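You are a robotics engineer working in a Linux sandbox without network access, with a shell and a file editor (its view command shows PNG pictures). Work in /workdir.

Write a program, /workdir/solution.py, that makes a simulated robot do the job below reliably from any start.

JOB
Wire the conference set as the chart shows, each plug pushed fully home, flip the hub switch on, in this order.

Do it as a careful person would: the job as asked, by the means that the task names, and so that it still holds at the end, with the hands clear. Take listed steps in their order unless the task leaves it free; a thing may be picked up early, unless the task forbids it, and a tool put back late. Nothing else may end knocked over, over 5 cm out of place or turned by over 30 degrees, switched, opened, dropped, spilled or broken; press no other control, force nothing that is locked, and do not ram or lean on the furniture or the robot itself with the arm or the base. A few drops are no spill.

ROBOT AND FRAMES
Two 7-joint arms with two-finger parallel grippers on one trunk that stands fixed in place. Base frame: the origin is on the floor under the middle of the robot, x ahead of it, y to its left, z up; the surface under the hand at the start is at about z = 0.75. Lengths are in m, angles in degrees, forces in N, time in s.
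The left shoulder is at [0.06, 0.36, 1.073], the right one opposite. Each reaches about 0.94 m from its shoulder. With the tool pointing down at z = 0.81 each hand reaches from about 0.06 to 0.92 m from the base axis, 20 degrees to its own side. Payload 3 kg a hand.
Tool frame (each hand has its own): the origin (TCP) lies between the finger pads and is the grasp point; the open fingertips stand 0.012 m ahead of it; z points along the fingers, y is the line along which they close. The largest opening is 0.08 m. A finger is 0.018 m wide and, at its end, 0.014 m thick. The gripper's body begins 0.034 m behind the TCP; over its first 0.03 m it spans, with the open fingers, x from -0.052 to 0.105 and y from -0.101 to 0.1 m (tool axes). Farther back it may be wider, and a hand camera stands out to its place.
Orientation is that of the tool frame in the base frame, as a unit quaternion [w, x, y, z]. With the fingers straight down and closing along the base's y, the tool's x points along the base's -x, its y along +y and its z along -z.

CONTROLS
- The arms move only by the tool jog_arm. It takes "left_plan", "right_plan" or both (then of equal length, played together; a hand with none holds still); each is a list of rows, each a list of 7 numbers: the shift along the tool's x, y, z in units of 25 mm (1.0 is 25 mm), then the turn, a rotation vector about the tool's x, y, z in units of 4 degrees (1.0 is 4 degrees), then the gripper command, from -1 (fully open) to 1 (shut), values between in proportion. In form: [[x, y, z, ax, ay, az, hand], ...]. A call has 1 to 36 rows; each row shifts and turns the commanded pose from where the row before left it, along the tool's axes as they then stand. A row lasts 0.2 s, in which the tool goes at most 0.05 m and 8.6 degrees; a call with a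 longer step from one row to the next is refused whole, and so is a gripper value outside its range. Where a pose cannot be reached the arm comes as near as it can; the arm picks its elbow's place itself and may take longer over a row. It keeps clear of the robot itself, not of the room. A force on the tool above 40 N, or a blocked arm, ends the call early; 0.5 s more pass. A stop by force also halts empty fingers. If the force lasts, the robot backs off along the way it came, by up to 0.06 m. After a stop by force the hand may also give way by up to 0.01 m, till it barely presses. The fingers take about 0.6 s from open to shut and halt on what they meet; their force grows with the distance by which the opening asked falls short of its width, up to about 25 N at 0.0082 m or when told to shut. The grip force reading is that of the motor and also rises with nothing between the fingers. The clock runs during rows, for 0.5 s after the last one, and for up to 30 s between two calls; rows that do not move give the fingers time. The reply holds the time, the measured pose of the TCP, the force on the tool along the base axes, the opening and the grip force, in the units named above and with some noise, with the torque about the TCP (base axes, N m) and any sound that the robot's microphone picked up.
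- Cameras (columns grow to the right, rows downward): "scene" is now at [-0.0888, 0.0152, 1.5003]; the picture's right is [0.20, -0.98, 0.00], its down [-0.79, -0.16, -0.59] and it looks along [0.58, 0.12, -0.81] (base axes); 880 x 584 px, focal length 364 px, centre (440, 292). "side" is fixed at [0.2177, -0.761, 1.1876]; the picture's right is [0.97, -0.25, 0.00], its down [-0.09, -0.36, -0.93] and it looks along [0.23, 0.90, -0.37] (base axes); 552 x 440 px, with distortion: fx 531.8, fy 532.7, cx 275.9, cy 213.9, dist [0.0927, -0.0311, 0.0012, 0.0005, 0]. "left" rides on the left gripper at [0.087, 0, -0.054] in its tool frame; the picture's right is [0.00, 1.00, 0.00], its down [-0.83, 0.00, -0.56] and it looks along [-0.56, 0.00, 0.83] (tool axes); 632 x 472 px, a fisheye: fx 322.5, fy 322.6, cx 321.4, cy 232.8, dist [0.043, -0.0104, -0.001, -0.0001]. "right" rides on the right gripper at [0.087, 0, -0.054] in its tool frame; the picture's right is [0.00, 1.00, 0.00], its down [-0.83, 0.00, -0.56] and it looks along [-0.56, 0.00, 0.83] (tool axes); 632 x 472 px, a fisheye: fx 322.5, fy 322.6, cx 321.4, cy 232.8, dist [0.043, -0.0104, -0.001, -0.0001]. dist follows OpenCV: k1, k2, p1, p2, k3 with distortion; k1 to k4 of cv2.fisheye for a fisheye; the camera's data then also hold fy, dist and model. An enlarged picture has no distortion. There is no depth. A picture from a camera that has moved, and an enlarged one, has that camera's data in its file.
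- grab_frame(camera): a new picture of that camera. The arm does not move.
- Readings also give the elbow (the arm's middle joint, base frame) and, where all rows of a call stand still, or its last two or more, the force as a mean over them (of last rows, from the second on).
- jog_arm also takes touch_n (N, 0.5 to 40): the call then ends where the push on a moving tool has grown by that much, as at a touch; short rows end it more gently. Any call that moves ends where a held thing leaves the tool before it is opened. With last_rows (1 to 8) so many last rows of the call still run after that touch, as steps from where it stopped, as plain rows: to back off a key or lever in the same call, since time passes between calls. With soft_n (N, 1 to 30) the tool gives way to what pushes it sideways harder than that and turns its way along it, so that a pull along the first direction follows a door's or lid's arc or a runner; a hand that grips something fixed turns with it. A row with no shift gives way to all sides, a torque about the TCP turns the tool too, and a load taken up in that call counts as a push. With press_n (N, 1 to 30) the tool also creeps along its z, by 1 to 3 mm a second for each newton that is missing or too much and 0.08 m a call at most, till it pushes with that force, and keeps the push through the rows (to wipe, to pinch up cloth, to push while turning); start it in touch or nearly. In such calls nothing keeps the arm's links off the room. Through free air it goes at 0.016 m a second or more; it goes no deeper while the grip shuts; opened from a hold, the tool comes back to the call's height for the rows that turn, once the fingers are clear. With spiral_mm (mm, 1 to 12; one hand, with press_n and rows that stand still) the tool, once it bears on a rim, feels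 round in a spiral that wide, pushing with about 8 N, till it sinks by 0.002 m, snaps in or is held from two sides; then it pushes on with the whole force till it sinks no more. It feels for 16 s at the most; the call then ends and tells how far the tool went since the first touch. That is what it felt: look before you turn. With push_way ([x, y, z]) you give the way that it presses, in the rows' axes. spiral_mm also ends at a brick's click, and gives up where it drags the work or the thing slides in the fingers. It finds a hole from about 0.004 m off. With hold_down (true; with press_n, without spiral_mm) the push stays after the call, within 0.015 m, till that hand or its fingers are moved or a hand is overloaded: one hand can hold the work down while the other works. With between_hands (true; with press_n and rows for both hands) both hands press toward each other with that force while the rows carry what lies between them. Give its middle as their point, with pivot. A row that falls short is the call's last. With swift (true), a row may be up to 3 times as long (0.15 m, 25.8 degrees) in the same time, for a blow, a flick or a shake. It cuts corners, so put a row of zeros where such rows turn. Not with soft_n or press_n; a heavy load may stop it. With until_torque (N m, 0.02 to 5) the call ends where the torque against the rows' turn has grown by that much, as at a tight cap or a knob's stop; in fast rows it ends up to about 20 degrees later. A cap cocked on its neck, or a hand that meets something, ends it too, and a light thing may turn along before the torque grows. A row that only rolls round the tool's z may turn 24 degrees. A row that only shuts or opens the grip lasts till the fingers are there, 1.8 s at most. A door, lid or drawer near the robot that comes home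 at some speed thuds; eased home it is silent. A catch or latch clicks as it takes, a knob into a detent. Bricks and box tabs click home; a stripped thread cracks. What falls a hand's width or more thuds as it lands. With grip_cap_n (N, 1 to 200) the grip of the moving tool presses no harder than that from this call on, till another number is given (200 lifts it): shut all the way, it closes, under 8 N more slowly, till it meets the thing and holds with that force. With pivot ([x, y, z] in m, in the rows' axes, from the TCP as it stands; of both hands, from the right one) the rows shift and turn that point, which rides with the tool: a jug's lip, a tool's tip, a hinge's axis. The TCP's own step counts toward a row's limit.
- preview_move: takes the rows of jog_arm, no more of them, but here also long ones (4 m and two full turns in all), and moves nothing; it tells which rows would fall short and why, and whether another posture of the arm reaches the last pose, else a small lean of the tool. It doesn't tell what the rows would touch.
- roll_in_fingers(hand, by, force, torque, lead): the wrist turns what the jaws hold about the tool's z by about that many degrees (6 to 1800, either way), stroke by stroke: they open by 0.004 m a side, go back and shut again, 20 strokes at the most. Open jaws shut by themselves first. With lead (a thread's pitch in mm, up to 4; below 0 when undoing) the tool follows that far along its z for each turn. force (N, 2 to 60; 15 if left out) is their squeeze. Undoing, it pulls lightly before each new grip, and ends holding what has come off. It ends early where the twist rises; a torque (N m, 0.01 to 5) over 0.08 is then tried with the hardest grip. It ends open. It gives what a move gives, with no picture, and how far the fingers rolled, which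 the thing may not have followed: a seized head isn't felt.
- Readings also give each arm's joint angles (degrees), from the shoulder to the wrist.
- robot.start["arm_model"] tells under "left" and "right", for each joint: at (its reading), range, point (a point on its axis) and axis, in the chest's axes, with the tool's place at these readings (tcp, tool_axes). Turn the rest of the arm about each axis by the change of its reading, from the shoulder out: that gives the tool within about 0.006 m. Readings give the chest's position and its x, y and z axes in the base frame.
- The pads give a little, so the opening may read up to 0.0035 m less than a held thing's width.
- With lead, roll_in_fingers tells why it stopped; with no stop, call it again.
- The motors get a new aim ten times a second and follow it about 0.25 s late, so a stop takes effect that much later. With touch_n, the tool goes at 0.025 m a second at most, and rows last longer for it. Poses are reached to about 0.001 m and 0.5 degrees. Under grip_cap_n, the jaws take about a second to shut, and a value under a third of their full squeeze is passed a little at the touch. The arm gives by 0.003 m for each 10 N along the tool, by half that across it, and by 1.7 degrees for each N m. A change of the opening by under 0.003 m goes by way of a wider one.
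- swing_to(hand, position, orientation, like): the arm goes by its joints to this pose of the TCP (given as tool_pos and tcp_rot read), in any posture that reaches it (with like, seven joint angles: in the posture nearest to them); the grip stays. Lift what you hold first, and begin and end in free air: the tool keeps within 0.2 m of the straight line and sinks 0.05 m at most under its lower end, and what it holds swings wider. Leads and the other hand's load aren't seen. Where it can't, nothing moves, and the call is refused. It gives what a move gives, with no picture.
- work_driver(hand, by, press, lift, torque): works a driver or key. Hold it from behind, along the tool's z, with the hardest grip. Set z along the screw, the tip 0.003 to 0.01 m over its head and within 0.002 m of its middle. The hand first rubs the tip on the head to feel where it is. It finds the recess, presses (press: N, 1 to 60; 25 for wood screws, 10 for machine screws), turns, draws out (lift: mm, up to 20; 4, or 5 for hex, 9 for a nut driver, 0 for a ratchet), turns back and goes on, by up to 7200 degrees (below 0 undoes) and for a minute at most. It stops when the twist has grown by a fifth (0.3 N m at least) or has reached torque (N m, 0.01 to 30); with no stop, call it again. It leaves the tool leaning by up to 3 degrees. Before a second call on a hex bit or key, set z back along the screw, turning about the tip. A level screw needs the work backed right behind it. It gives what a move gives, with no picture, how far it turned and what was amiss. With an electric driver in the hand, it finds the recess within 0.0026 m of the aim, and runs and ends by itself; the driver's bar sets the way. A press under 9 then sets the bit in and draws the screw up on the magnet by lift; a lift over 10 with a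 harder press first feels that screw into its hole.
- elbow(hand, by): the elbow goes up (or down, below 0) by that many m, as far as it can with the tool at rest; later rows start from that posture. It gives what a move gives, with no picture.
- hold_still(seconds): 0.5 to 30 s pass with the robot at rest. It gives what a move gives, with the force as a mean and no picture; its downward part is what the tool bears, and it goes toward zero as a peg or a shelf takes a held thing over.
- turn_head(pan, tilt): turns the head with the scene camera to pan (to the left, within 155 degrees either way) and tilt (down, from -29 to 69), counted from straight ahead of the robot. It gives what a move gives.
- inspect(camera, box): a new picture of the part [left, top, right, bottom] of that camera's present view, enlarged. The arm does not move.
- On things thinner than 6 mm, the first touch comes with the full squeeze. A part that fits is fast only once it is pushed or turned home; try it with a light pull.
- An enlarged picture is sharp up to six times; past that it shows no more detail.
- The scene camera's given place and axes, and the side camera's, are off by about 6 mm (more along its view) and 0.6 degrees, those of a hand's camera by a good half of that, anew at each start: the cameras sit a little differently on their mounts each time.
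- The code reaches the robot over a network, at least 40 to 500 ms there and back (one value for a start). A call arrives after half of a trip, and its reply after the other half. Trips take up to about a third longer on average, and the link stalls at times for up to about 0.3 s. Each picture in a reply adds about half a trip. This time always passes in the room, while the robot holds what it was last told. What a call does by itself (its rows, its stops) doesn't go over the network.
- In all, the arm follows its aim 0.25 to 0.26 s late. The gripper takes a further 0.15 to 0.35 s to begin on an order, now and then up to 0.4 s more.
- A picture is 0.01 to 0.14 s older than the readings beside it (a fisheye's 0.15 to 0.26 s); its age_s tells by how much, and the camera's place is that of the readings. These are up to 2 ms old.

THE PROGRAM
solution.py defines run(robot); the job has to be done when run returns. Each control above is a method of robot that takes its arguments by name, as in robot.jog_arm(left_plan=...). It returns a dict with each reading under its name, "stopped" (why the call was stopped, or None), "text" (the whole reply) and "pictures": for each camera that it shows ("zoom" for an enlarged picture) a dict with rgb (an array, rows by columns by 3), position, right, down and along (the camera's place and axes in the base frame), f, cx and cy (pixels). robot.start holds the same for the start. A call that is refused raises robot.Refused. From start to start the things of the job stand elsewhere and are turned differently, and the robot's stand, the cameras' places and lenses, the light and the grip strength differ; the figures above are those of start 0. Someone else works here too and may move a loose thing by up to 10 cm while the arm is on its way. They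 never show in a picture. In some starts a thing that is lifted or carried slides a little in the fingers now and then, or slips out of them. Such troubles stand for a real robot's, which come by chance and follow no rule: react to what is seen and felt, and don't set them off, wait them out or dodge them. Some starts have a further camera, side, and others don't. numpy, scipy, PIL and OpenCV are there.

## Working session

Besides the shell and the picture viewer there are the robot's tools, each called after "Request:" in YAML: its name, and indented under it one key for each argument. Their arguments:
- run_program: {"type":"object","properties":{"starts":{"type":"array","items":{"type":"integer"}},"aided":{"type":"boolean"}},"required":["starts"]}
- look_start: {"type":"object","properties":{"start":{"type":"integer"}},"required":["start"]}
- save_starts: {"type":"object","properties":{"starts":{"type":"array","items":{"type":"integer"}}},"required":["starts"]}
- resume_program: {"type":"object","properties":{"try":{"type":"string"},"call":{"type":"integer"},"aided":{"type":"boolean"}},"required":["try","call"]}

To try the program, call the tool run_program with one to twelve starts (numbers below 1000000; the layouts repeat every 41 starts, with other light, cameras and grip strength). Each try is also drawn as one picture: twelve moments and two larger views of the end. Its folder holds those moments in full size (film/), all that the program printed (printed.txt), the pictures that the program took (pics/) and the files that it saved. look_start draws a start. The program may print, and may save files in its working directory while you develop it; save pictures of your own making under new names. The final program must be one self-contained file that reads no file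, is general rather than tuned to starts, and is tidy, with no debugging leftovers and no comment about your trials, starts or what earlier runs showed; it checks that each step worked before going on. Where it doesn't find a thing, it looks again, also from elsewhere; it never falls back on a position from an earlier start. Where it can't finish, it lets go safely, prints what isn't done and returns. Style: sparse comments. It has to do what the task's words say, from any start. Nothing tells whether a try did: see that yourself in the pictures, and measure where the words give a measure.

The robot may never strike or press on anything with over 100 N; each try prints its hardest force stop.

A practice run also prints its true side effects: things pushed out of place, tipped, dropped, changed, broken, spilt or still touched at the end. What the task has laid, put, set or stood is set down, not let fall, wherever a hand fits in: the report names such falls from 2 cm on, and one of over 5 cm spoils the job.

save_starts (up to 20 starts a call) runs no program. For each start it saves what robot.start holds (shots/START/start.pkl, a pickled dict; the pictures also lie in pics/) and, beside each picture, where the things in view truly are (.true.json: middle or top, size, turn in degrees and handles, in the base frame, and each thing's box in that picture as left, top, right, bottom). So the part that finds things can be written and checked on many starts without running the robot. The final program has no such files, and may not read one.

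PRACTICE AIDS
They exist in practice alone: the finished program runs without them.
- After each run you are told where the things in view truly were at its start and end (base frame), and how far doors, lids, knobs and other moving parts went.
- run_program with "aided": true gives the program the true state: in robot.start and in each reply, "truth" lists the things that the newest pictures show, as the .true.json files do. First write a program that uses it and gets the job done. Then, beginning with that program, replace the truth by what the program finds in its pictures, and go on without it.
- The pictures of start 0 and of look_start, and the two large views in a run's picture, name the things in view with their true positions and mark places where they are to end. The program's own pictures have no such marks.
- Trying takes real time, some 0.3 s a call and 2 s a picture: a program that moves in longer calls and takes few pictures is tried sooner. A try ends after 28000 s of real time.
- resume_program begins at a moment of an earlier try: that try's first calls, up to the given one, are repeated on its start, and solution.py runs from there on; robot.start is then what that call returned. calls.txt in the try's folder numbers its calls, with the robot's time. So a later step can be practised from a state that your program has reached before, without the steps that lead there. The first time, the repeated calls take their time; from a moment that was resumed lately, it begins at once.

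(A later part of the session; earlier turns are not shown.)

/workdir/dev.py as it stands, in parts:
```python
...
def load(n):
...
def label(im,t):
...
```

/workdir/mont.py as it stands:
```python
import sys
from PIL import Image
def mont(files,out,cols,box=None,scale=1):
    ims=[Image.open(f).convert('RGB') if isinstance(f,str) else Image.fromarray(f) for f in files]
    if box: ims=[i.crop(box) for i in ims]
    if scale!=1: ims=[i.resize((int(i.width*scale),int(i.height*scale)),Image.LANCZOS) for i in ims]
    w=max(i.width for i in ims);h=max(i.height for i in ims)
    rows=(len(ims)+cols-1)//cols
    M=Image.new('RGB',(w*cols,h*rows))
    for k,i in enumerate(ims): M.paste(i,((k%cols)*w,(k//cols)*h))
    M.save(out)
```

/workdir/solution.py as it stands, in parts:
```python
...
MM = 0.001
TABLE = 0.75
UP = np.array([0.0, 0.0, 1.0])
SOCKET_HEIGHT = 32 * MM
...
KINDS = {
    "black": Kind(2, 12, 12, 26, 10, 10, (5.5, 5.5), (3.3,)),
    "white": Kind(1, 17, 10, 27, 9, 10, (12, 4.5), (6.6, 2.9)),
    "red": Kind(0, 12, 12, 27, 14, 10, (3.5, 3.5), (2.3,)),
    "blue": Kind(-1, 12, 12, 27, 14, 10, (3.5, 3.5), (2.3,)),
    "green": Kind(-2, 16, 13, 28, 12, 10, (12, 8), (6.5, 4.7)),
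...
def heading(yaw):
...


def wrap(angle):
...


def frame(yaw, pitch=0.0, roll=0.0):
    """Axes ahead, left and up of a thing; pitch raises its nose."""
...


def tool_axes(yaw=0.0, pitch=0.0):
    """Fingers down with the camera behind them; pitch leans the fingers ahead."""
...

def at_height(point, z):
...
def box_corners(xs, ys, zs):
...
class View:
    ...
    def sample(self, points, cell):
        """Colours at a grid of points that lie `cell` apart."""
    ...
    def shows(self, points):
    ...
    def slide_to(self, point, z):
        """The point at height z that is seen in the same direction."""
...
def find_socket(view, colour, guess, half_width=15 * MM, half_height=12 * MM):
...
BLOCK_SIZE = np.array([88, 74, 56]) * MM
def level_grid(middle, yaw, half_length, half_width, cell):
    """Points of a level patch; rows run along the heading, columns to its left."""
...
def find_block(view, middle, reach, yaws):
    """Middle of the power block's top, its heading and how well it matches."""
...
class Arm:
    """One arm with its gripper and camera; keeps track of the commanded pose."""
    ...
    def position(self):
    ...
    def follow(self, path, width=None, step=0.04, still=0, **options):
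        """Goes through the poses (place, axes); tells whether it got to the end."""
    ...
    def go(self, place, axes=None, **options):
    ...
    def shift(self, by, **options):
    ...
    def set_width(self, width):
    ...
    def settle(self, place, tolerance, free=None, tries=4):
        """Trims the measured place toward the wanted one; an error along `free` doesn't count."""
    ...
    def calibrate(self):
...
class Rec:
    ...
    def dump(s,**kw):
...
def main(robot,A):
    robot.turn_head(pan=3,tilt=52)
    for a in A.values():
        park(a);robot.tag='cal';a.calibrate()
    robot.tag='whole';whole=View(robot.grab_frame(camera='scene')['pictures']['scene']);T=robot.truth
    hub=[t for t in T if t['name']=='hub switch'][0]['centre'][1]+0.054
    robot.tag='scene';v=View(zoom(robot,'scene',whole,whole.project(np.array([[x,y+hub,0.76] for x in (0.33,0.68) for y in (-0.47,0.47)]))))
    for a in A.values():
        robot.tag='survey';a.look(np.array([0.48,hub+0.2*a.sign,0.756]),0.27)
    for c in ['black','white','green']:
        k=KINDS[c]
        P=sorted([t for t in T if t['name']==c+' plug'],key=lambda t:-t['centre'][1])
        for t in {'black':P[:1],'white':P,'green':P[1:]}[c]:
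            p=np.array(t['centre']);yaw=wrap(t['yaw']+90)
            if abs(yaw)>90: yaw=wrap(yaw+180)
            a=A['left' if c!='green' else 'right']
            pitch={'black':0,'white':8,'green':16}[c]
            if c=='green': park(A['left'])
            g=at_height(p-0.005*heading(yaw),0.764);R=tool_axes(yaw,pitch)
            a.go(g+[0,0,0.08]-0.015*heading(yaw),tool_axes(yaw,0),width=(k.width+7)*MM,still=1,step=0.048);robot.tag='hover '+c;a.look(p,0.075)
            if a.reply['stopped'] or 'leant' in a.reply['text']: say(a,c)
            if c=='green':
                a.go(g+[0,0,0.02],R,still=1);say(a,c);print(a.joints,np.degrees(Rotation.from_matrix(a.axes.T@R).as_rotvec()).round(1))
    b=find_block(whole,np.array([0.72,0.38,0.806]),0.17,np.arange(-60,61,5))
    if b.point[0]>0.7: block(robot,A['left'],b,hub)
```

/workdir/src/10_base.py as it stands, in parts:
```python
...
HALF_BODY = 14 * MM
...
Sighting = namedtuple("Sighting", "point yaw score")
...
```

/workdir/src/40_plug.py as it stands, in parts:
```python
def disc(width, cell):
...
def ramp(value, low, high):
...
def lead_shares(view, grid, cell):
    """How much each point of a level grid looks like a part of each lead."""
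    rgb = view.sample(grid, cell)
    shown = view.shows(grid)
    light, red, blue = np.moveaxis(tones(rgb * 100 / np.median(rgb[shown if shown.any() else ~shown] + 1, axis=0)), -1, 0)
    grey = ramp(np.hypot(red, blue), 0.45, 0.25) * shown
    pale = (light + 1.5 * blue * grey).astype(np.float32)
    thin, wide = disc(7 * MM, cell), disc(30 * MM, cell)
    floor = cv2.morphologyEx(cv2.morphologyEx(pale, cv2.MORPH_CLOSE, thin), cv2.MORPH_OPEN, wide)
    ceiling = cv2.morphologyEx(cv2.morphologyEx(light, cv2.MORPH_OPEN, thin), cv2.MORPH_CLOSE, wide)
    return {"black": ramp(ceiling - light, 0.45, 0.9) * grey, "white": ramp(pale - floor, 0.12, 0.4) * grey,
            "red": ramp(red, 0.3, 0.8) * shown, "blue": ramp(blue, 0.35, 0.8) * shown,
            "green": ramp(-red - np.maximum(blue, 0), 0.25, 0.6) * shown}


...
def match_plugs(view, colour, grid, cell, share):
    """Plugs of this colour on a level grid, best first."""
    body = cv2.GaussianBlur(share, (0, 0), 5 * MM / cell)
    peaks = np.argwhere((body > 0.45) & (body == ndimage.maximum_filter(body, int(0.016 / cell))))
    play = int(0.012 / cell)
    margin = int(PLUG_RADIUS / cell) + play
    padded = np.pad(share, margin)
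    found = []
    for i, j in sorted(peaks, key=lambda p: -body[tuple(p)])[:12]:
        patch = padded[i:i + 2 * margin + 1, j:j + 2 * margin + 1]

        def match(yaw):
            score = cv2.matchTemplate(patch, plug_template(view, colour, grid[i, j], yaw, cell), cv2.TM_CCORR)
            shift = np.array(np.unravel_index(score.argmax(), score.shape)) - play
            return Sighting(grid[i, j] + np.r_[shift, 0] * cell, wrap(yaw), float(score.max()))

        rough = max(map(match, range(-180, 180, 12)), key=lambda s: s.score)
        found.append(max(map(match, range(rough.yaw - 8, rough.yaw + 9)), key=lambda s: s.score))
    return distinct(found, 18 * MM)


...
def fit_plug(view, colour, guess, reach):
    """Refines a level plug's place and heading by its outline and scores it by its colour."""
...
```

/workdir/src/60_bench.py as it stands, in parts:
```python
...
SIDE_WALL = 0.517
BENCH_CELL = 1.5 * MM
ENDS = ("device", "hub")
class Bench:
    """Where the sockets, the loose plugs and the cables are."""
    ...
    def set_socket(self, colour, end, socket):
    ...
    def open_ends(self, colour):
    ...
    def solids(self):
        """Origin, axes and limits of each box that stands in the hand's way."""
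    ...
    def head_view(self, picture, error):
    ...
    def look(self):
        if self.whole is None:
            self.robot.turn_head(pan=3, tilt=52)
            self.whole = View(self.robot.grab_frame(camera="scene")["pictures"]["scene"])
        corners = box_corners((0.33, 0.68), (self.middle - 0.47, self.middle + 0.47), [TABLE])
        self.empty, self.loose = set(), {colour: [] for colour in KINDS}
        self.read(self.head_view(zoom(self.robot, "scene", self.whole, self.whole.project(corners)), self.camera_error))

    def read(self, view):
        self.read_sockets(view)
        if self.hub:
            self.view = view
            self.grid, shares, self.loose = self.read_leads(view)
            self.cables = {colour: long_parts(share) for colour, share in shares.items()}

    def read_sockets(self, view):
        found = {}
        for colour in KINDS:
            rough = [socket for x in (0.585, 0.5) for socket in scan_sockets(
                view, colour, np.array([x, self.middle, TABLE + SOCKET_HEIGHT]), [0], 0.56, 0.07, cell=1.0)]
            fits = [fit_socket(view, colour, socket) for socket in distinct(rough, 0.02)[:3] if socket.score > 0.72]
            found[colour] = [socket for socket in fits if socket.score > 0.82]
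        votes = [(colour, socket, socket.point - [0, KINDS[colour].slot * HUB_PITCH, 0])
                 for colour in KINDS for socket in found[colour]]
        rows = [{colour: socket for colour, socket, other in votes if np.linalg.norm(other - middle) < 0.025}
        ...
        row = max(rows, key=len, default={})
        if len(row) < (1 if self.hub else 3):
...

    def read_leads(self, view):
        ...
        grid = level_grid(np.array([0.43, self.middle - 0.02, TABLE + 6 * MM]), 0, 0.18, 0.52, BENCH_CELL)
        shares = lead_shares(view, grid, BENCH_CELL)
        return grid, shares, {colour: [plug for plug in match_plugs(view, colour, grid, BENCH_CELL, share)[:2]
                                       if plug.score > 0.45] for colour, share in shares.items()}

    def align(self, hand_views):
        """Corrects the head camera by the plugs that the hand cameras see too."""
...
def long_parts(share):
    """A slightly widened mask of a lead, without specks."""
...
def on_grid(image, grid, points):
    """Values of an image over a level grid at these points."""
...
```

View /workdir/v/a.png

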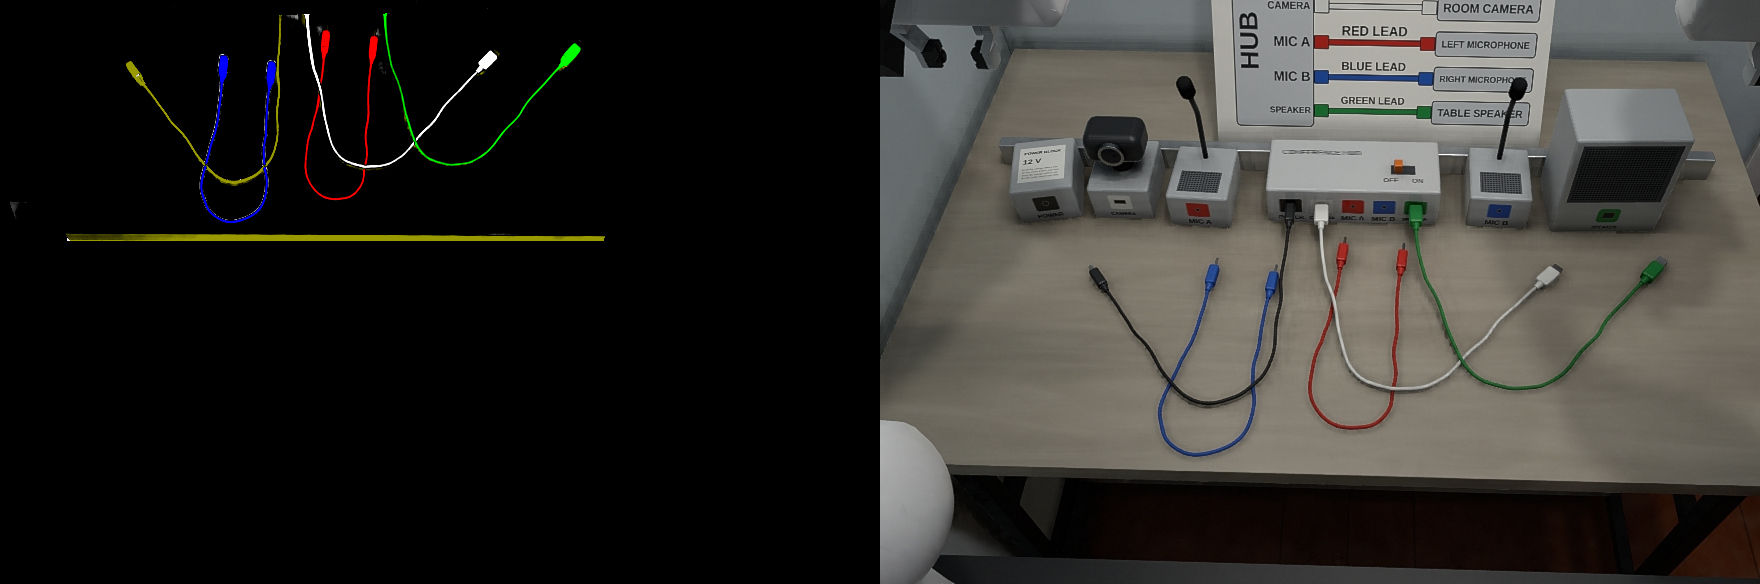

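```bash
cd /workdir && python - <<'E'
p='/workdir/src/40_plug.py';s=open(p).read()
s=s.replace('''    return {"black": ramp(ceiling - light, 0.45, 0.9) * grey, "white": ramp(pale - floor, 0.12, 0.4) * grey,
''','''    fringe = cv2.dilate(ramp(blue, 0.35, 0.6), disc(6 * MM, cell))
    return {"black": ramp(ceiling - light, 0.4, 0.8) * grey, "white": ramp(pale - floor, 0.12, 0.4) * grey * (1 - fringe),
''')
s=s.replace("(body > 0.45)","(body > 0.35)")
open(p,'w').write(s)
p='/workdir/src/60_bench.py';s=open(p).read()
s=s.replace("socket.score > 0.72]","socket.score > 0.78]")
s=s.replace('''        shares = lead_shares(view, grid, BENCH_CELL)
''','''        shares = lead_shares(view, grid, BENCH_CELL)
        table_edge = cv2.morphologyEx(shares["black"], cv2.MORPH_OPEN, np.ones((1, int(0.15 / BENCH_CELL))))
        shares["black"] *= cv2.dilate(table_edge, np.ones((5, 41))) < 0.3
''')
s=s.replace('''            self.cables = {colour: long_parts(share) for colour, share in shares.items()}
''','''            self.cables = {colour: long_parts(share) for colour, share in shares.items()}
            self.plugged -= {port for port in self.empty if not self.cable_leaves(*port)}

    def cable_at(self, colour, points):
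        """How much these points in space are in line with a part of that lead."""
        return on_grid(self.cables[colour], self.grid, self.view.slide_to(points, self.grid[0, 0, 2]))

    def cable_leaves(self, colour, end):
        socket = self.socket(colour, end)
        return self.cable_at(colour, socket.point - np.outer(np.arange(50, 75, 3) * MM, heading(socket.yaw))).mean() > 0.5
''')
open(p,'w').write(s)
E
cat > src/70_plan.py <<'E'
CABLE_LENGTH = 0.44
REACH = 0.78
# The hand leans back from tall devices; the left arm would come near the side wall if it leaned far.
PITCHES = {"black": 0, "white": 8, "red": 8, "blue": 16, "green": 16}
MOST_PITCH = {"left": 8, "right": 16}

# place and axes are the tool's; it comes down at place + entry and slides in from there, pushing strands aside.
# hold is the tool's place from the plug's front; a grip on the cable has none and serves to tow the plug.
Grip = namedtuple("Grip", "arm place axes yaw pitch width lift entry hold style")


def hand_points(width):
    """Points on the fingers, the gripper's body, its camera and the wrist, in the tool frame."""
    inner = width / 2 / MM
    turn = np.arange(8) * np.pi / 4
    return MM * np.vstack([
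        box_corners((-9, 9), (-inner - 14, inner + 14), (10, -6)),
        box_corners((-11, 11), (-inner - 26, inner + 26), [-21]),
        box_corners((-30, 0, 30), np.linspace(-104, 104, 15), (-34, -60, -100)),
        box_corners((70, 105), (-25, 0, 25), (-36, -70)),
        [(50 * np.cos(t), 50 * np.sin(t), z) for t in turn for z in (-125, -170)]])


def clearance(bench, place, axes, width):
    points = place + hand_points(width) @ axes.T
    gaps = [bench.middle + SIDE_WALL - points[:, 1].max()]
    for origin, box_axes, box in bench.solids():
        if np.linalg.norm(origin[:2] - place[:2]) < 0.27:
            beyond = np.abs((points - origin) @ box_axes - box.mean(1)) - np.ptp(box, axis=1) / 2
            gaps.append(beyond.max(1).min())
    return min(gaps)


def stretch(arm, point, yaw, pitch):
    """How far out the wrist is for this pose; infinite where the last joint can't turn so far."""
    out = point - 0.2 * tool_axes(yaw, pitch)[:, 2] - [0.06, 0.36 * arm.sign, 0]
    twist = arm.sign * (yaw - np.degrees(np.arctan2(out[1], out[0])))
    return np.hypot(out[0], out[1]) if -190 < twist < 105 and abs(yaw) < 150 else np.inf


def pitch_for(colour, end):
    return PITCHES[colour] if end == "device" else 0


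def find_strands(bench, view, colour, plug, drift):
    """Points near a plug where both views allow a strand that the fingers must not catch, and the plug's own cable."""
    grid = level_grid(plug.point, 0, 0.11, 0.11, MM)
    shares = lead_shares(view, grid, MM)
    axes, kind = frame(plug.yaw), KINDS[colour]
    local = level_grid(np.array([-0.025, 0, 0]), 0, 0.08, 0.07, 2 * MM).reshape(-1, 3)

    def seen(other, height):
        points = at_height(plug.point, TABLE + height * MM) + local @ axes.T
        share = on_grid(shares[other], grid, view.slide_to(points, plug.point[2]))
        return (share > 0.5) & (bench.cable_at(other, points - drift) > 0.5), points

    own = (np.abs(local[:, 1]) < (kind.width / 2 + 5) * MM + 0.3 * np.maximum(-local[:, 0] - 0.03, 0))
    top = (np.abs(local[:, 1]) < (kind.width / 2 - 1) * MM) & (np.abs(local[:, 0]) < HALF_BODY)
    strands = []
    for other in KINDS:
        if other == colour:
            here, points = seen(other, 3)
            strands.append(points[here & ~own & (local[:, 0] < -0.03)])
            cable = local[here & own]
            continue
        highest = 32 if len(bench.open_ends(other)) < 2 else 14 if (seen(other, kind.height)[0] & top).sum() > 3 else 2
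        for height in range(2, highest + 1, 6):
            here, points = seen(other, height)
            room = bench.hub.point[0] - points[:, 0]
            strands.append(points[here & (height <= np.interp(room, [0.1, 0.2], [32, 14]))
                                  & (height >= np.interp(room, [0.05, 0.11], [20, 0]) * (highest > 14))])
    bodies = box_corners(*(np.arange(-h, h + 1, 2) * MM for h in (20, 6, 4)))
    strands += [other.point + drift + bodies @ frame(other.yaw).T for plugs in bench.loose.values() for other in plugs
                if 0.012 < np.linalg.norm(other.point + drift - plug.point) < 0.13]
    return np.vstack(strands), cable


def snagging(strands, place, axes, width):
    """Cost of the strands that the fingers would straddle or press down on coming to this place."""
    local = np.abs((strands - place) @ axes[:, :2]) / MM
    near = ramp(local[:, 0], 13, 9) * (strands[:, 2] > place[2] - 13.5 * MM)
    beyond = local[:, 1] - width / 2 / MM
    return 12 * np.tanh((near * ramp(beyond, 3, 0)).sum() / 4) + 3 * np.tanh((near * ramp(beyond, 17, 13)).sum() / 60)


def grip_poses(bench, arm, colour, plug, end, cable):
    """Cost and grip for each way of setting the fingers on a plug, or on its cable, that the room allows."""
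    kind, socket = KINDS[colour], bench.socket(colour, end) if end else None
    pitch = pitch_for(colour, end)
    ways = []
    if pitch <= MOST_PITCH[arm.side] and (not socket or stretch(arm, socket.point, socket.yaw, pitch) < REACH + 0.02):
        ways += [(abs(turn) / 8 + abs(roll) / 5 + lift / 3, (17 + pitch / 4) * MM, 0, turn, pitch, roll, lift)
                 for turn, roll, lift in product((0, -10, 10, -20, 20), (0, -8, 8), (0, 5))]
    for back in (0.05, 0.065, 0.08):
        beside = cable[np.abs(cable[:, 0] + back - HALF_BODY) < 5 * MM, 1]
        if len(beside) > 3:
            ways += [(7 + 30 * back + abs(np.sin(np.radians(turn))) + abs(turn) / 90, back, np.median(beside), turn, 0, 0, 0)
                     for turn in (0, -35, 35, 180, -145, 145)]
    for cost, back, aside, turn, lean, roll, lift in ways:
        yaw, tow = wrap(plug.yaw + turn), back > 2 * HALF_BODY
        width = ((12 if tow else kind.width + 7) + 18 * abs(np.sin(np.radians(turn)))) / abs(np.cos(np.radians(turn))) * MM
        upright = frame(yaw, 0, roll)
        axes = upright @ tool_axes(0, lean)
        tilt = abs(np.sin(np.radians(roll)))
        height = (12.2 + 5 * np.sin(np.radians(lean)) + lift) * MM + (width / 2 + 0.01) * tilt
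        middle = at_height(plug.point + frame(plug.yaw) @ [HALF_BODY - back, aside, 0], arm.table + kind.height / 2 * MM)
        place = middle + upright[:, 2] * (arm.table + height - middle[2]) / upright[2, 2]
        out = stretch(arm, place, yaw, lean)
        if out < REACH and (gap := clearance(bench, place, axes, width)) > -2 * MM:
            cost += 4 * ramp(gap, 8 * MM, -2 * MM) + 2 * max(out, stretch(arm, socket.point, 0, 0) if socket else 0)
            yield cost, Grip(arm, place, axes, yaw, lean, width, lift * MM, np.zeros(3),
                             None if tow else np.array([-back, 0, -kind.width / 2 * MM * tilt]), (back, lift, turn))


def best_grip(bench, arms, colour, plug, end, failed, strands=None, cable=None):
    """The cheapest grip; without a close look at the strands, the cable is taken to be straight and free."""
    if cable is None:
        cable = np.outer(np.arange(-0.09, 0, 2 * MM), [1, 0, 0])
    entries = [(0, 0)]
    if strands is not None:
        entries += [(along, 0) for along in (-12, 12, -24, 24, -36, 36)]
        entries += [(0, side * aside) for side in (-1, 1) for aside in (5, 10, 16, 23, 30)]
    options = []
    for arm in arms:
        for cost, grip in grip_poses(bench, arm, colour, plug, end, cable):
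            for along, aside in entries if grip.hold is not None else entries[:1]:
                rise = (KINDS[colour].height + 1.5 if aside else 5 if along else 0) * MM
                entry = frame(plug.yaw) @ [along * MM, aside * MM, max(rise - grip.lift, 0)]
                style = grip.style + (np.sign(along), np.sign(aside))
                total = cost + 2.5 * failed[style] + 2 * failed[grip.hold is None]
                if strands is not None:
                    total += snagging(strands, grip.place + entry, grip.axes, grip.width)
                if along or aside:
                    low = strands[strands[:, 2] < TABLE + min(rise, 10 * MM)]
                    total += 1.2 + abs(along) / 30 + abs(aside) / 12 + snagging(low, grip.place, grip.axes, grip.width) / 3
                options.append((total, grip._replace(entry=entry, style=style)))
    for _, grip in sorted(options, key=lambda option: option[0]):
        if not grip.entry.any() or clearance(bench, grip.place + grip.entry, grip.axes, grip.width) > 2 * MM:
            return grip
    return None


def wired_loop(bench, colour):
    """Roughly where a lead will lie with both its plugs in."""
    ends = [bench.socket(colour, end) for end in ENDS]
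    t = np.linspace(0, 1, 60)[:, None]
    for bulge in np.arange(0.05, 0.4, 0.01):
        a, b, c, d = (end.point - out * heading(end.yaw) for end, out in zip(
            (ends[0], ends[0], ends[1], ends[1]), 0.037 + np.array([0, bulge, bulge, 0])))
        loop = ((1 - t) ** 3 * a + 3 * t * (1 - t) * ((1 - t) * b + t * c) + t ** 3 * d)[:, :2]
        if np.linalg.norm(np.diff(loop, axis=0), axis=1).sum() > CABLE_LENGTH - 0.03:
            break
    return loop.astype(np.float32)


def lead_order(bench, colours):
    """The order in which wired leads least cover, or fence in, the plugs of later ones."""
    harm = Counter()
    for first, later in permutations(colours, 2):
        if first in bench.devices:
            depths = [cv2.pointPolygonTest(wired_loop(bench, first), tuple(plug.point[:2]), True)
                      for plug in bench.loose[later]]
            linked = sum(depth > 0 for depth in depths) == 1
            harm[first, later] = (sum(ramp(abs(depth), 0.04, 0.015) for depth in depths)
                                  + 0.5 * linked * abs(KINDS[first].slot - KINDS[later].slot))
    # Plugging the speaker pushes it back to the rail, out of the way of the hand at the microphone beside it.
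    harm["blue", "green"] += 0.7
    return min(permutations(colours), key=lambda order: sum(
        harm[first, later] for i, first in enumerate(order) for later in order[i + 1:]))


def next_end(bench, colour):
    """Which end to wire with which plug, so that the lead neither crosses itself nor covers its other plug."""
    ends, plugs = bench.open_ends(colour), bench.loose[colour]
    if len(ends) == 1 or len(plugs) == 1:
        return ends[0], plugs[0]
    ends.sort(key=lambda end: bench.socket(colour, end).point[1])
    plugs = sorted(plugs, key=lambda plug: plug.point[1])
    spans = [side * (bench.socket(colour, end).point[1] - other.point[1])
             for side, end, other in zip((-1, 1), ends, plugs[::-1])]
    first = np.argmin(spans) if min(spans) > 0.06 else np.argmax(spans)
    return ends[first], plugs[first]


def free_spot(bench, arm, colour, wanted, pitch):
    """A place near the wanted one where a plug can lie with room for the fingers."""
    spots = box_corners(np.arange(0.39, 0.481, 0.01), wanted[1] + np.arange(-0.08, 0.081, 0.01), [TABLE + 6 * MM])
    around = spots[:, None] + level_grid(np.zeros(3), 0, 0.03, 0.03, 4 * MM).reshape(-1, 3)
    costs = sum(bench.cable_at(other, around).mean(1) for other in KINDS if other != colour)
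    costs += np.linalg.norm((spots - wanted)[:, :2], axis=1)
    costs += [stretch(arm, spot, 0, pitch) > REACH or spot[1] > bench.middle + SIDE_WALL - 0.12 for spot in spots]
    return spots[costs.argmin()]


E
cat > src/75_switch.py <<'E'
SWITCH_PLACE = np.array([36, -54, 32]) * MM
SWITCH_TRAVEL = 12 * MM


def find_slider(view, hub):
    """Middle of the hub's orange slider."""
    grid = level_grid(hub.point + frame(hub.yaw) @ SWITCH_PLACE, hub.yaw, 0.035, 0.04, 0.4 * MM)
    red, green, blue = np.moveaxis(view.sample(grid, 0.4 * MM), -1, 0)
    labels, count = ndimage.label((red > 1.3 * green) & (green > 1.5 * blue) & (green > 0.28 * red) & view.shows(grid))
    sizes = np.bincount(labels.ravel())[1:]
    return grid[labels == 1 + sizes.argmax()].mean(0) if count and sizes.max() > 300 else None


E
cat > src/80_job.py <<'E'
TRIES = 7
HOVER = 0.08
CARRY_HEIGHT = TABLE + 0.075
SAFE_HEIGHT = TABLE + 0.19


class Job:
    def __init__(self, robot):
        self.robot = robot
        self.arms = [Arm(robot, "left"), Arm(robot, "right")]
        self.bench = Bench(robot)
        self.tries = Counter()
        self.failed = Counter()
        self.switched_on = False

    def rest(self, arm):
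        """Takes an empty hand up, out of the head camera's view and the other arm's way."""
        place = np.array([0.45, self.bench.middle + 0.35 * arm.sign, 1.22])
        if np.linalg.norm(arm.aim - place) > 0.02:
            over = at_height(arm.aim, max(arm.aim[2], SAFE_HEIGHT))
            arm.follow([(over, arm.aim_axes), (place, tool_axes())], width=max(arm.width, 0.03), step=0.048)

    def look(self):
        for arm in self.arms:
            self.rest(arm)
        self.bench.look()

    def hand_view(self, arm):
        return arm.look(np.array([0.48, self.bench.middle + 0.2 * arm.sign, TABLE]), 0.27)

    def look_until(self, found):
        """Looks with the head camera, then with each hand from two places, till found() holds."""
        self.look()
        for x, arm in product((0.45, 0.38), self.arms):
            if found():
                break
            arm.go([x, self.bench.middle + 0.2 * arm.sign, 1.1], still=2)
            self.bench.read(self.hand_view(arm))
            self.rest(arm)
        return found()

    def prepare(self):
        for arm in self.arms:
            arm.width = 0.03
            self.rest(arm)
        for arm in self.arms:
            arm.set_width(0.03)
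            arm.calibrate() or arm.calibrate()
        self.bench.look()
        if self.bench.hub:
            self.bench.align([self.hand_view(arm) for arm in self.arms])
        return self.bench.hub or self.look_until(lambda: self.bench.hub)

    def pick_up(self, colour, plug, end):
        """Takes hold of a plug for that end's socket, or else of its cable; None if the hand stays empty."""
        grip = best_grip(self.bench, self.arms, colour, plug, end, self.failed)
        if grip is None:
            return None
        arm, kind = grip.arm, KINDS[colour]
        above = grip.place + HOVER * UP
        arm.follow([(at_height(above, SAFE_HEIGHT), grip.axes), (above, grip.axes)], width=grip.width, step=0.048, still=1)
        guess = plug._replace(point=at_height(plug.point, arm.table + kind.height / 2 * MM))
        view = arm.look(guess.point - 0.012 * heading(plug.yaw), 0.075)
        plug = fit_plug(view, colour, guess, 12 * MM)
        if plug.score < 0.45:
            return None
        grip = best_grip(self.bench, [arm], colour, plug, end, self.failed,
                         *find_strands(self.bench, view, colour, plug, plug.point - guess.point))
        if grip is None:
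            return None
        self.failed.update([grip.style, grip.hold is None])
        if self.set_fingers(grip):
            arm.set_width(0)
            if grip.hold is None and 2 * MM < arm.opening < 5.5 * MM:
                return grip
            if grip.hold is not None and abs(arm.opening / MM + 1.1 - kind.width) < 1.4:
                return grip._replace(hold=grip.hold + (arm.position[2] - arm.table - kind.height / 2 * MM) * UP)
            arm.set_width(grip.width)
        arm.shift(HOVER * UP, step=0.02)
        return None

    def set_fingers(self, grip):
        """Brings the open fingers down around a plug; tells whether they got low enough."""
        arm = grip.arm
        start = grip.place + grip.entry
        above = at_height(start, grip.place[2] + (0.035 if grip.entry.any() else 0.015 - grip.lift))
        arm.follow([(at_height(start, grip.place[2] + 0.05), grip.axes), (above, grip.axes)], width=grip.width, step=0.02)
        arm.settle(above, 0.8 * MM, UP)
        if grip.entry.any():
            end = at_height(grip.place, start[2])
            if not arm.follow([(start, grip.axes), (end, grip.axes)], step=0.005, touch_n=5):
                return False
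            arm.settle(end, 0.8 * MM, UP)
        touched = not arm.go(at_height(arm.aim, grip.place[2] - (0 if grip.lift else 5 * MM)), step=0.002, touch_n=3)
        short = arm.position[2] - grip.place[2] + grip.lift
        if touched:
            if abs(arm.table + short - TABLE) < 2 * MM and abs(grip.axes[2, 1]) < 0.01:
                arm.table += short
            arm.shift(MM * UP)
        return short < 6.5 * MM

    def lift(self, grip):
        """Backs out from under any strand, then rises and turns the plug to face ahead."""
        arm = grip.arm
        out = arm.aim + at_height(grip.entry, 4 * MM)
        raised = at_height(out, CARRY_HEIGHT)
        clear = np.array([min(raised[0], 0.49), min(raised[1], self.bench.middle + SIDE_WALL - 0.115), raised[2]])
        arm.follow([(out, arm.aim_axes), (raised, arm.aim_axes), (clear, tool_axes(0, grip.pitch))], step=0.02, still=1)

    def holds(self, grip, colour):
        if abs(grip.arm.opening / MM + 1.1 - KINDS[colour].width) > 1.4:
            return False
        grip.arm.look(grip.arm.position, 0.03)
        return True

    def lay_down(self, grip, colour, wanted):
        """Sets a held plug down, or tows one by its cable, on a free spot."""
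        arm = grip.arm
        spot = free_spot(self.bench, arm, colour, wanted, grip.pitch)
        axes = tool_axes(0, grip.pitch)
        if grip.hold is None:
            spot = at_height(spot - [0.04, 0, 0], arm.table + 0.03)
            arm.follow([(arm.aim + 8 * MM * UP, arm.aim_axes), (arm.aim + [-0.02, 0, 0.012], arm.aim_axes), (spot, axes)],
                       step=0.012)
        else:
            arm.follow([(at_height(spot, CARRY_HEIGHT), axes), (at_height(spot, arm.table + 0.035), axes)], step=0.02)
        arm.go(at_height(arm.aim, arm.table + 0.013), step=0.003, touch_n=3)
        arm.set_width(grip.width)
        arm.shift(HOVER * UP, step=0.02)

    def sight_socket(self, grip, colour, end):
        """Looks at a socket past the held plug, from one side and then from the other."""
        arm, guess = grip.arm, self.bench.socket(colour, end)
        guess = guess._replace(point=at_height(guess.point, arm.table + SOCKET_HEIGHT))
        limit = self.bench.middle + SIDE_WALL - 0.115
        side = 1 if arm.aim[1] > guess.point[1] and guess.point[1] + 0.045 < limit else -1
        for aside, radius in ((0.045 * side, 0.06), (-0.045 * side, 0.08)):
            place = at_height(guess.point + [-0.062, aside, 0], TABLE + 0.11)
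            place[1] = min(place[1], limit)
            arm.follow([(place - [0.025, 0, 0.01], tool_axes(0, grip.pitch)), (place, tool_axes(0, grip.pitch))],
                       step=0.025, still=1)
            socket = find_socket(arm.look(guess.point, radius), colour, guess, radius / 3, radius / 3)
            if socket:
                self.bench.set_socket(colour, end, socket)
                return socket
        return None

    def push_home(self, grip, colour, socket):
        """Feels the plug into its socket; it is home if it snaps in and stands a light pull."""
        arm, way = grip.arm, heading(socket.yaw)
        axes = tool_axes(socket.yaw, grip.pitch)
        start = socket.point + frame(socket.yaw) @ grip.hold - (KINDS[colour].pin + 5) * MM * way
        arm.follow([(start - 0.01 * way + 0.025 * UP, axes), (start, axes)], step=0.02, still=1)
        arm.settle(start, 0.6 * MM, way)
        for _ in range(2):
            arm.follow([], still=3, press_n=15, spiral_mm=6, push_way=(arm.aim_axes.T @ way).tolist())
            snapped = "snap" in arm.reply["text"]
            seat = arm.position
            arm.shift(-4 * MM * way, step=0.002, still=3)
            if arm.force @ way > (1.5 if snapped else 3.5):
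                arm.go(seat, step=0.002)
                return True
        arm.shift(-(KINDS[colour].pin + 8) * MM * way, step=0.005)
        arm.shift(0.04 * UP - 0.01 * way, step=0.02)
        return False

    def let_go(self, grip, colour, socket):
        arm, way = grip.arm, heading(socket.yaw)
        arm.set_width((KINDS[colour].width + 7) * MM)
        arm.follow([(arm.aim + 0.03 * UP - 0.006 * way, arm.aim_axes), (arm.aim + 0.06 * UP - 0.03 * way, arm.aim_axes)],
                   step=0.02)

    def wire_end(self, colour):
        end, plug = next_end(self.bench, colour)
        toward = np.clip(self.bench.socket(colour, end).point[1] - plug.point[1], -0.04, 0.04)
        grip = self.pick_up(colour, plug, end)
        if grip is None:
            return
        if grip.hold is None:
            self.lay_down(grip, colour, plug.point + [-0.05, toward, 0])
            return
        self.lift(grip)
        for _ in range(3 if self.holds(grip, colour) else 0):
            socket = self.sight_socket(grip, colour, end)
            if socket is None or not self.holds(grip, colour):
                break
            if self.push_home(grip, colour, socket):
                self.bench.set_socket(colour, end, socket._replace(
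                    point=at_height(grip.arm.position - frame(socket.yaw) @ grip.hold, socket.point[2])))
                self.bench.plugged.add((colour, end))
                self.failed.clear()
                self.let_go(grip, colour, socket)
                return
        if grip.arm.opening > 2 * MM:
            self.lay_down(grip, colour, grip.arm.position)

    def wire_lead(self, colour):
        bench = self.bench
        while bench.open_ends(colour) and self.tries[colour] < 2 * TRIES:
            self.tries[colour] += 1
            if colour == "black" and colour not in bench.devices:
                self.fetch_block()
            elif (colour in bench.devices and bench.loose[colour]
                  or self.look_until(lambda: colour in bench.devices and bench.loose[colour])):
                self.wire_end(colour)
            else:
                self.tries[colour] += TRIES
            self.look()

    def work(self):
        if not self.prepare():
            return
        while colours := [c for c in KINDS if self.bench.open_ends(c) and self.tries[c] < 2 * TRIES]:
            self.wire_lead(lead_order(self.bench, colours)[0])
        if not any(self.bench.open_ends(colour) for colour in KINDS):
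            self.switch_on()

    def switch_on(self):
        """Slides the switch over with the outside of a finger, so that the hand keeps off the microphones."""
        arm, hub = self.arms[1], self.bench.hub
        for _ in range(4):
            axes, right = tool_axes(hub.yaw, 8), heading(hub.yaw - 90)
            above = hub.point + frame(hub.yaw) @ [-0.03, -0.04, 0.12]
            arm.follow([(at_height(above, SAFE_HEIGHT), axes), (above, axes)], width=0.05, still=1)
            view = arm.look(hub.point + frame(hub.yaw) @ SWITCH_PLACE, 0.05)
            slider = find_slider(view, hub)
            if slider is None:
                continue
            if (slider - hub.point) @ right + SWITCH_PLACE[1] > 0.7 * SWITCH_TRAVEL:
                self.switched_on = True
                return
            start = at_height(slider - 0.05 * right - 0.002 * heading(hub.yaw), arm.table + 0.073)
            arm.follow([(start + 0.04 * UP, axes), (start + 0.015 * UP, axes)], step=0.02)
            if arm.go(start, step=0.004, touch_n=4):
                arm.shift((SWITCH_TRAVEL + 0.012) * right, step=0.002, touch_n=5)
                arm.shift(-0.006 * right)
            arm.shift(0.04 * UP, step=0.02)

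    def sight_block(self, block):
        arm = self.arms[0]
        arm.go([block.point[0] - 0.03, self.bench.middle + 0.35, TABLE + 0.18], tool_axes(), width=0.08, still=1)
        block = find_block(arm.look(block.point, 0.11), block.point, 0.06, block.yaw + np.arange(-40, 41, 5))
        return block if block.score > 0.62 else None

    def rake_block(self, block):
        """Draws the power block sideways from beside the chart, where the hand has no room."""
        arm, axes = self.arms[0], tool_axes(-90, 15)
        extent = np.abs(frame(block.yaw)[1, :2]) @ BLOCK_SIZE[:2] / 2
        hook = block.point + [0.004, -extent - 0.01, 0.002]
        arm.follow([(block.point + [0, 0.03, 0.08], axes), (block.point + [0.004, -0.01, 0.022], axes)], width=0)
        if arm.follow([(hook + 0.02 * UP, axes), (hook, axes)], step=0.005, touch_n=5):
            arm.shift([0, self.bench.middle + 0.31 - hook[1], 0], step=0.005, touch_n=20)
        arm.follow([(arm.position - [0, 0.004, 0], axes), (arm.position + 0.07 * UP, axes)])

    def fetch_block(self):
        """Brings the power block from behind the rail, where no plug fits in, to the end of the row."""
        arm, bench = self.arms[0], self.bench
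        goal = np.array([0.55, bench.middle + 0.39, TABLE + BLOCK_SIZE[2]])
        for colour, plugs in bench.loose.items():
            for plug in plugs:
                if abs(plug.point[1] - goal[1]) < 0.07 and plug.point[0] > goal[0] - 0.082:
                    if grip := self.pick_up(colour, plug, None):
                        if grip.hold is not None:
                            self.lift(grip)
                        self.lay_down(grip, colour, np.array([goal[0] - 0.11, *plug.point[1:]]))
                    return
        middle = np.array([0.74, bench.middle + 0.35, goal[2]])
        block = find_block(bench.head_view(self.robot.grab_frame(camera="scene")["pictures"]["scene"], bench.camera_error),
                           middle, 0.14, np.arange(-60, 61, 5))
        arm.go([0.55, middle[1], TABLE + 0.25])
        block = self.sight_block(block if block.score > 0.55 else Sighting(middle, 0, 0))
        if block and block.point[1] < bench.middle + 0.335:
            self.rake_block(block)
            block = self.sight_block(block._replace(point=block.point + [0, 0.04, 0]))
        if not block or block.point[1] < bench.middle + 0.335:
            return
        axes = tool_axes(block.yaw, -12)
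        arm.follow([(block.point + 0.07 * UP, axes), (block.point + 0.022 * UP, axes)], still=1)
        arm.settle(block.point + 0.022 * UP, MM, UP)
        arm.go(at_height(arm.aim, block.point[2] - 6 * MM), step=0.004, touch_n=6)
        if arm.position[2] < block.point[2] + 2 * MM:
            arm.set_width(0)
            if abs(arm.opening - BLOCK_SIZE[1]) < 3 * MM:
                self.carry_block(goal)
            arm.set_width(0.08)

    def carry_block(self, goal):
        arm, axes = self.arms[0], tool_axes(0, -12)
        arm.follow([(at_height(arm.aim, SAFE_HEIGHT), arm.aim_axes), (at_height(goal + [0.15, 0, 0], SAFE_HEIGHT), axes),
                    (at_height(goal, SAFE_HEIGHT), axes), (goal + 0.01 * UP, axes)], step=0.015)
        arm.shift(-0.03 * UP, step=0.002, touch_n=4)
        arm.set_width(0.08)
        behind = np.array([goal[0] - 0.075, goal[1], TABLE + 0.032])
        axes = tool_axes(0, 5)
        arm.follow([(arm.aim + 0.04 * UP, arm.aim_axes), (behind + 0.06 * UP, axes)], step=0.02)
        arm.go(behind, width=0.03, step=0.015)
        row = self.bench.devices.get("white", self.bench.hub).point[0]
        arm.go([row - 0.025, *behind[1:]], step=0.005, touch_n=10)
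        arm.shift([-0.02, 0, 0.02])

    def finish(self):
        for arm in self.arms:
            if arm.width == 0 and arm.opening > 2 * MM:
                arm.go(at_height(arm.aim, arm.table + 0.013), step=0.005, touch_n=3)
                arm.set_width(min(arm.opening + 0.008, 0.08))
            self.rest(arm)

    def report(self):
        left = [f"{colour} lead at the {end}" for colour in KINDS for end in self.bench.open_ends(colour)]
        left += [] if self.switched_on else ["hub switch"]
        print("Not done: " + ", ".join(left) if left else "All ten plugs are home and the hub is switched on.")


def run(robot):
    job = Job(robot)
    for step in (job.work, job.finish):
        try:
            step()
        except robot.Refused as refusal:
            print("The robot refused a call:", refusal)
    job.report()
E
cat > src/rec.py <<'E'


import pickle, time, sys, traceback
np.set_printoptions(precision=4,suppress=True,linewidth=200)
class Rec:
    def __init__(s,robot):
        s.r=robot;s.start=robot.start;s.Refused=robot.Refused;s.last=robot.start;s.log=[];s.n=0;s.t0=time.time();s.moves=[];s.out=open('trace.txt','w');s.states=[]
    def note(s,*a): print(*a,file=s.out,flush=True)
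    def __getattr__(s,name):
        def f(**kw):
            fr=sys._getframe(1);tag='';col=''
            while fr:
                if isinstance(fr.f_locals.get('self'),Job):
                    if not tag and fr.f_code.co_name!='w': tag=fr.f_code.co_name
                    if not col and fr.f_code.co_name=='wire_lead': col=fr.f_locals['colour']
                fr=fr.f_back
            r=getattr(s.r,name)(**kw);s.n+=1
            if 'clock' in r and 'left_tool_pos' in r:
                s.last=r;s.moves.append((s.n,name,kw,{k:v for k,v in r.items() if k not in('pictures','truth')}))
                if name=='jog_arm':
                    h='left' if 'left_plan' in kw else 'right'
                    extra=[l[:150] for l in r['text'].split('\n') if not l.startswith(('left_','right_','chest','head','clock','stops so','left joints','right joints'))]
                    extra=[('touch' if 'as much as was asked' in l else l) for l in extra]
                    s.note('#%d'%s.n,r['clock'],h[0],tag,(np.array(r[h+'_tool_pos'])*1000).round(1),'F',r[h+'_wrist_force'],'w',r[h+'_opening'],np.round(r[h+'_joint angles']).astype(int) if tag=='rest' or 'press_n' in kw else '',*extra)
                    if r['stopped'] and 'touch' not in extra and 'press_n' not in kw: print('STOP',s.n,tag,r['stopped'][:80])
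            for c,p in r.get('pictures',{}).items():
                s.log.append(dict(n=s.n,cam=kw.get('camera'),tag=tag+' '+col,pic={k:v for k,v in p.items() if k!='rgb'},truth=r.get('truth'),grip=getattr(s,'grip',None),read={k:v for k,v in s.last.items() if k not in('pictures','truth','text','arm_model')}))
            return r
        return f
def brief(x):
    if isinstance(x,Grip): return 'Grip(%s %s yaw %.0f p%d roll %.0f style %s entry %s hold %s)'%(x.arm.side[0],(x.place[:2]*1000).round(),x.yaw,x.pitch,np.degrees(x.axes[2,1]),[round(float(v),3) for v in x.style[:3]],(x.entry*1000).round(),None if x.hold is None else (x.hold*1000).round(1))
    if isinstance(x,Sighting): return 'S(%s %.1f %.2f)'%((x.point[:2]*1000).round(1),x.yaw,x.score)
    return str(x)[:100]
REC=None
def traced(f):
    def w(*a,**k):
        r=f(*a,**k);REC.note('   >',f.__name__,*[x for x in a if isinstance(x,str)],brief(r))
        if f.__name__=='pick_up':
            REC.grip=r and tuple(r._replace(arm=r.arm.side))
            print('%d:%s%s'%(REC.n,a[1][:3],'-' if r is None else '~tow' if r.hold is None else '~slide' if r.entry.any() else ''),end=' ')
        if f.__name__=='push_home': print('in' if r else 'FAIL',end=' | ')
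        if f.__name__ in('lay_down','fetch_block','look_until'): print(f.__name__,end=' ')
        return r
    return w
for _n in ('best_grip','fit_plug','find_socket','lead_order','find_slider','find_block'): globals()[_n]=traced(globals()[_n])
for _n in ('pick_up','push_home','holds','lay_down','fetch_block','look_until'): setattr(Job,_n,traced(getattr(Job,_n)))
_look=Bench.look
def _l(b):
    _look(b);REC.note('   > bench',REC.n,'plugged',len(b.plugged),'empty',len(b.empty),{c:[brief(p) for p in b.loose[c]] for c in KINDS if b.loose[c]} if 0 else [len(b.loose[c]) for c in KINDS])
    REC.states.append((REC.n,set(b.plugged),b.camera_error,b.hub and tuple(b.hub),{c:tuple(s) for c,s in b.devices.items()}))
Bench.look=_l
def run(robot):
    global REC
    REC=Rec(robot);job=Job(REC)
    try:
        dev_work(job) if 'dev_work' in globals() else job.work()
        job.finish();job.report()
    except Exception: traceback.print_exc(file=sys.stdout)
    pickle.dump(dict(log=REC.log,moves=REC.moves,states=REC.states,mounts={a.side:a.mount for a in job.arms}),open('log.pkl','wb'));print('clock',REC.last['clock'],'calls',REC.n)
E
cat > build.sh <<'E'
#!/bin/sh
# build.sh final | build.sh dev [extra.py]
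cd /workdir
if [ "$1" = final ]; then cat src/[0-9]*.py > solution.py; else cat src/[0-9]*.py src/rec.py $2 > solution.py; fi
python -c "import solution"
E
chmod +x build.sh; printf 'TRIES=2\n' > src/x1.py; ./build.sh dev src/x1.py
cat > t2.py <<'E'
exec(open('dev.py').read())
class R: pass
arms=[]
for h in ('left','right'):
    a=Arm.__new__(Arm);a.side=h;a.sign=1 if h=='left' else -1;a.table=TABLE;arms.append(a)
for d in sorted(glob.glob('runs/009_*')):
    Q=load(d);q=[q for q in Q if q['tag']=='scene'][0]
    b=Bench(None);b.read(view(q));b.align([view(x) for x in Q if x['tag']=='survey'])
    print(d[-2:],len(b.empty),lead_order(b,list(KINDS)))
    line=''
    for c in KINDS:
        if c not in b.devices: continue
        e,p=next_end(b,c);g=best_grip(b,arms,c,p,e,Counter());line+=' | %s %s %s'%(c[:3],e[0],g and (g.arm.side[0],g.style[:3],round(np.degrees(g.axes[2,1]))))
    print(line);line=''
    for q in Q:
        if q['tag'].startswith('hover'):
            c=q['tag'].split()[1];v=view(q);tp=np.array(q['read'][q['cam']+'_tool_pos']);t0=time.time()
            p0=min(b.loose[c],key=lambda p:np.linalg.norm(p.point[:2]-tp[:2]));p=fit_plug(v,c,p0,0.012)
            st,cab=find_strands(b,v,c,p,p.point-p0.point);g=best_grip(b,[a for a in arms if a.side==q['cam']],c,p,'hub',Counter(),st,cab)
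            line+=' | %s %d %d %s %s'%(c[:3],len(st),len(cab),g.style[:3],(g.entry*1000).round())
    print(line,round(time.time()-t0,1))
E
python t2.py
```

```text
41 9 ('black', 'white', 'red', 'green', 'blue')
 | whi d ('l', (0.019, 0, 0), 0) | red d ('l', (0.019, 0, 0), 0) | blu d ('r', (0.021, 0, 0), 0) | gre h ('l', (0.017, 0, 0), 0)
 | bla 1484 235 (0.017, 0, 0) [0. 0. 0.] | whi 2496 176 (0.017, 0, 0) [0. 0. 0.] | whi 1592 175 (0.017, 0, 0) [0. 0. 0.] | gre 736 206 (0.017, 0, 0) [0. 0. 0.] 0.2
43 10 ('red', 'white', 'green', 'blue', 'black')
 | bla d ('l', (0.017, 0, 0), 0) | whi d ('l', (0.019, 0, 0), 0) | red d ('l', (0.019, 0, 0), 0) | blu d ('r', (0.021, 0, 0), 0) | gre h ('r', (0.017, 0, 0), 0)
 | bla 742 231 (0.017, 0, 0) [0. 0. 0.] | whi 1472 172 (0.017, 0, 0) [0. 0. 0.] | whi 735 160 (0.017, 0, 0) [0. 0. 0.] | gre 749 217 (0.017, 0, 0) [0. 0. 0.] 0.2
46 10 ('red', 'white', 'green', 'blue', 'black')
 | bla d ('l', (0.017, 0, 0), 0) | whi d ('l', (0.019, 0, 0), 0) | red d ('l', (0.019, 0, 0), 0) | blu d ('r', (0.021, 0, 0), 0) | gre h ('r', (0.017, 0, 0), 0)
 | bla 745 227 (0.017, 0, 0) [0. 0. 0.] | whi 1627 198 (0.017, 0, 0) [0. 0. 0.] | whi 2205 186 (0.017, 0, 0) [0. 0. 0.] | gre 747 208 (0.017, 0, -10) [0. 0. 0.] 0.2
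50 10 ('white', 'red', 'green', 'blue', 'black')
 | bla d ('l', (0.017, 0, 0), 0) | whi d ('l', (0.019, 0, 0), 0) | red d ('l', (0.019, 0, 0), 0) | blu d ('r', (0.021, 0, 0), 0) | gre h ('r', (0.017, 0, 0), 0)
 | bla 743 243 (0.017, 0, 0) [0. 0. 0.] | whi 2606 167 (0.017, 0, 0) [0. 0. 0.] | whi 2339 158 (0.017, 0, 0) [0. 0. 0.] | gre 736 211 (0.017, 0, 0) [0. 0. 0.] 0.2
52 10 ('red', 'white', 'green', 'blue', 'black')
 | bla d ('l', (0.017, 0, 0), 0) | whi d ('l', (0.019, 0, 0), 0) | red h ('l', (0.017, 0, 0), 0) | blu d ('r', (0.021, 0, 0), 0) | gre h ('r', (0.017, 0, 0), 0)
 | bla 808 228 (0.017, 0, 0) [0. 0. 0.] | whi 1470 175 (0.017, 0, 0) [0. 0. 0.] | whi 736 162 (0.017, 0, 0) [0. 0. 0.] | gre 735 216 (0.017, 0, 0) [0. 0. 0.] 0.2
54 9 ('black', 'white', 'red', 'green', 'blue')
 | whi d ('l', (0.019, 0, 0), 0) | red d ('l', (0.019, 0, 0), 0) | blu d ('r', (0.021, 0, 0), 0) | gre h ('r', (0.017, 0, 0), 0)
 | bla 744 232 (0.017, 0, 0) [0. 0. 0.] | whi 2544 199 (0.017, 0, 0) [0. 0. 0.] | whi 1591 178 (0.017, 0, 0) [0. 0. 0.] | gre 738 209 (0.017, 0, 0) [0. 0. 0.] 0.2
56 9 ('black', 'white', 'red', 'green', 'blue')
 | whi d ('l', (0.019, 0, 0), 0) | red d ('l', (0.019, 0, 0), 0) | blu d ('r', (0.021, 0, 0), 0) | gre h ('r', (0.017, 0, 0), 0)
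 | bla 747 250 (0.017, 0, 0) [0. 0. 0.] | whi 3092 192 (0.017, 5, 0) [0. 0. 0.] | whi 1470 184 (0.017, 0, 0) [0. 0. 0.] | gre 736 217 (0.017, 0, 0) [0. 0. 0.] 0.2
58 10 ('red', 'white', 'green', 'blue', 'black')
 | bla d ('l', (0.017, 0, 0), 0) | whi d ('l', (0.019, 0, 0), 0) | red d ('l', (0.019, 0, 0), 0) | blu d ('r', (0.021, 0, 0), 0) | gre d ('r', (0.021, 0, 0), 0)
 | bla 740 214 (0.017, 0, 0) [0. 0. 0.] | whi 1557 153 (0.017, 0, 0) [0. 0. 0.] | whi 1529 140 (0.017, 0, 0) [0. 0. 0.] | gre 778 208 (0.017, 0, 0) [0. 0. 0.] 0.2
```

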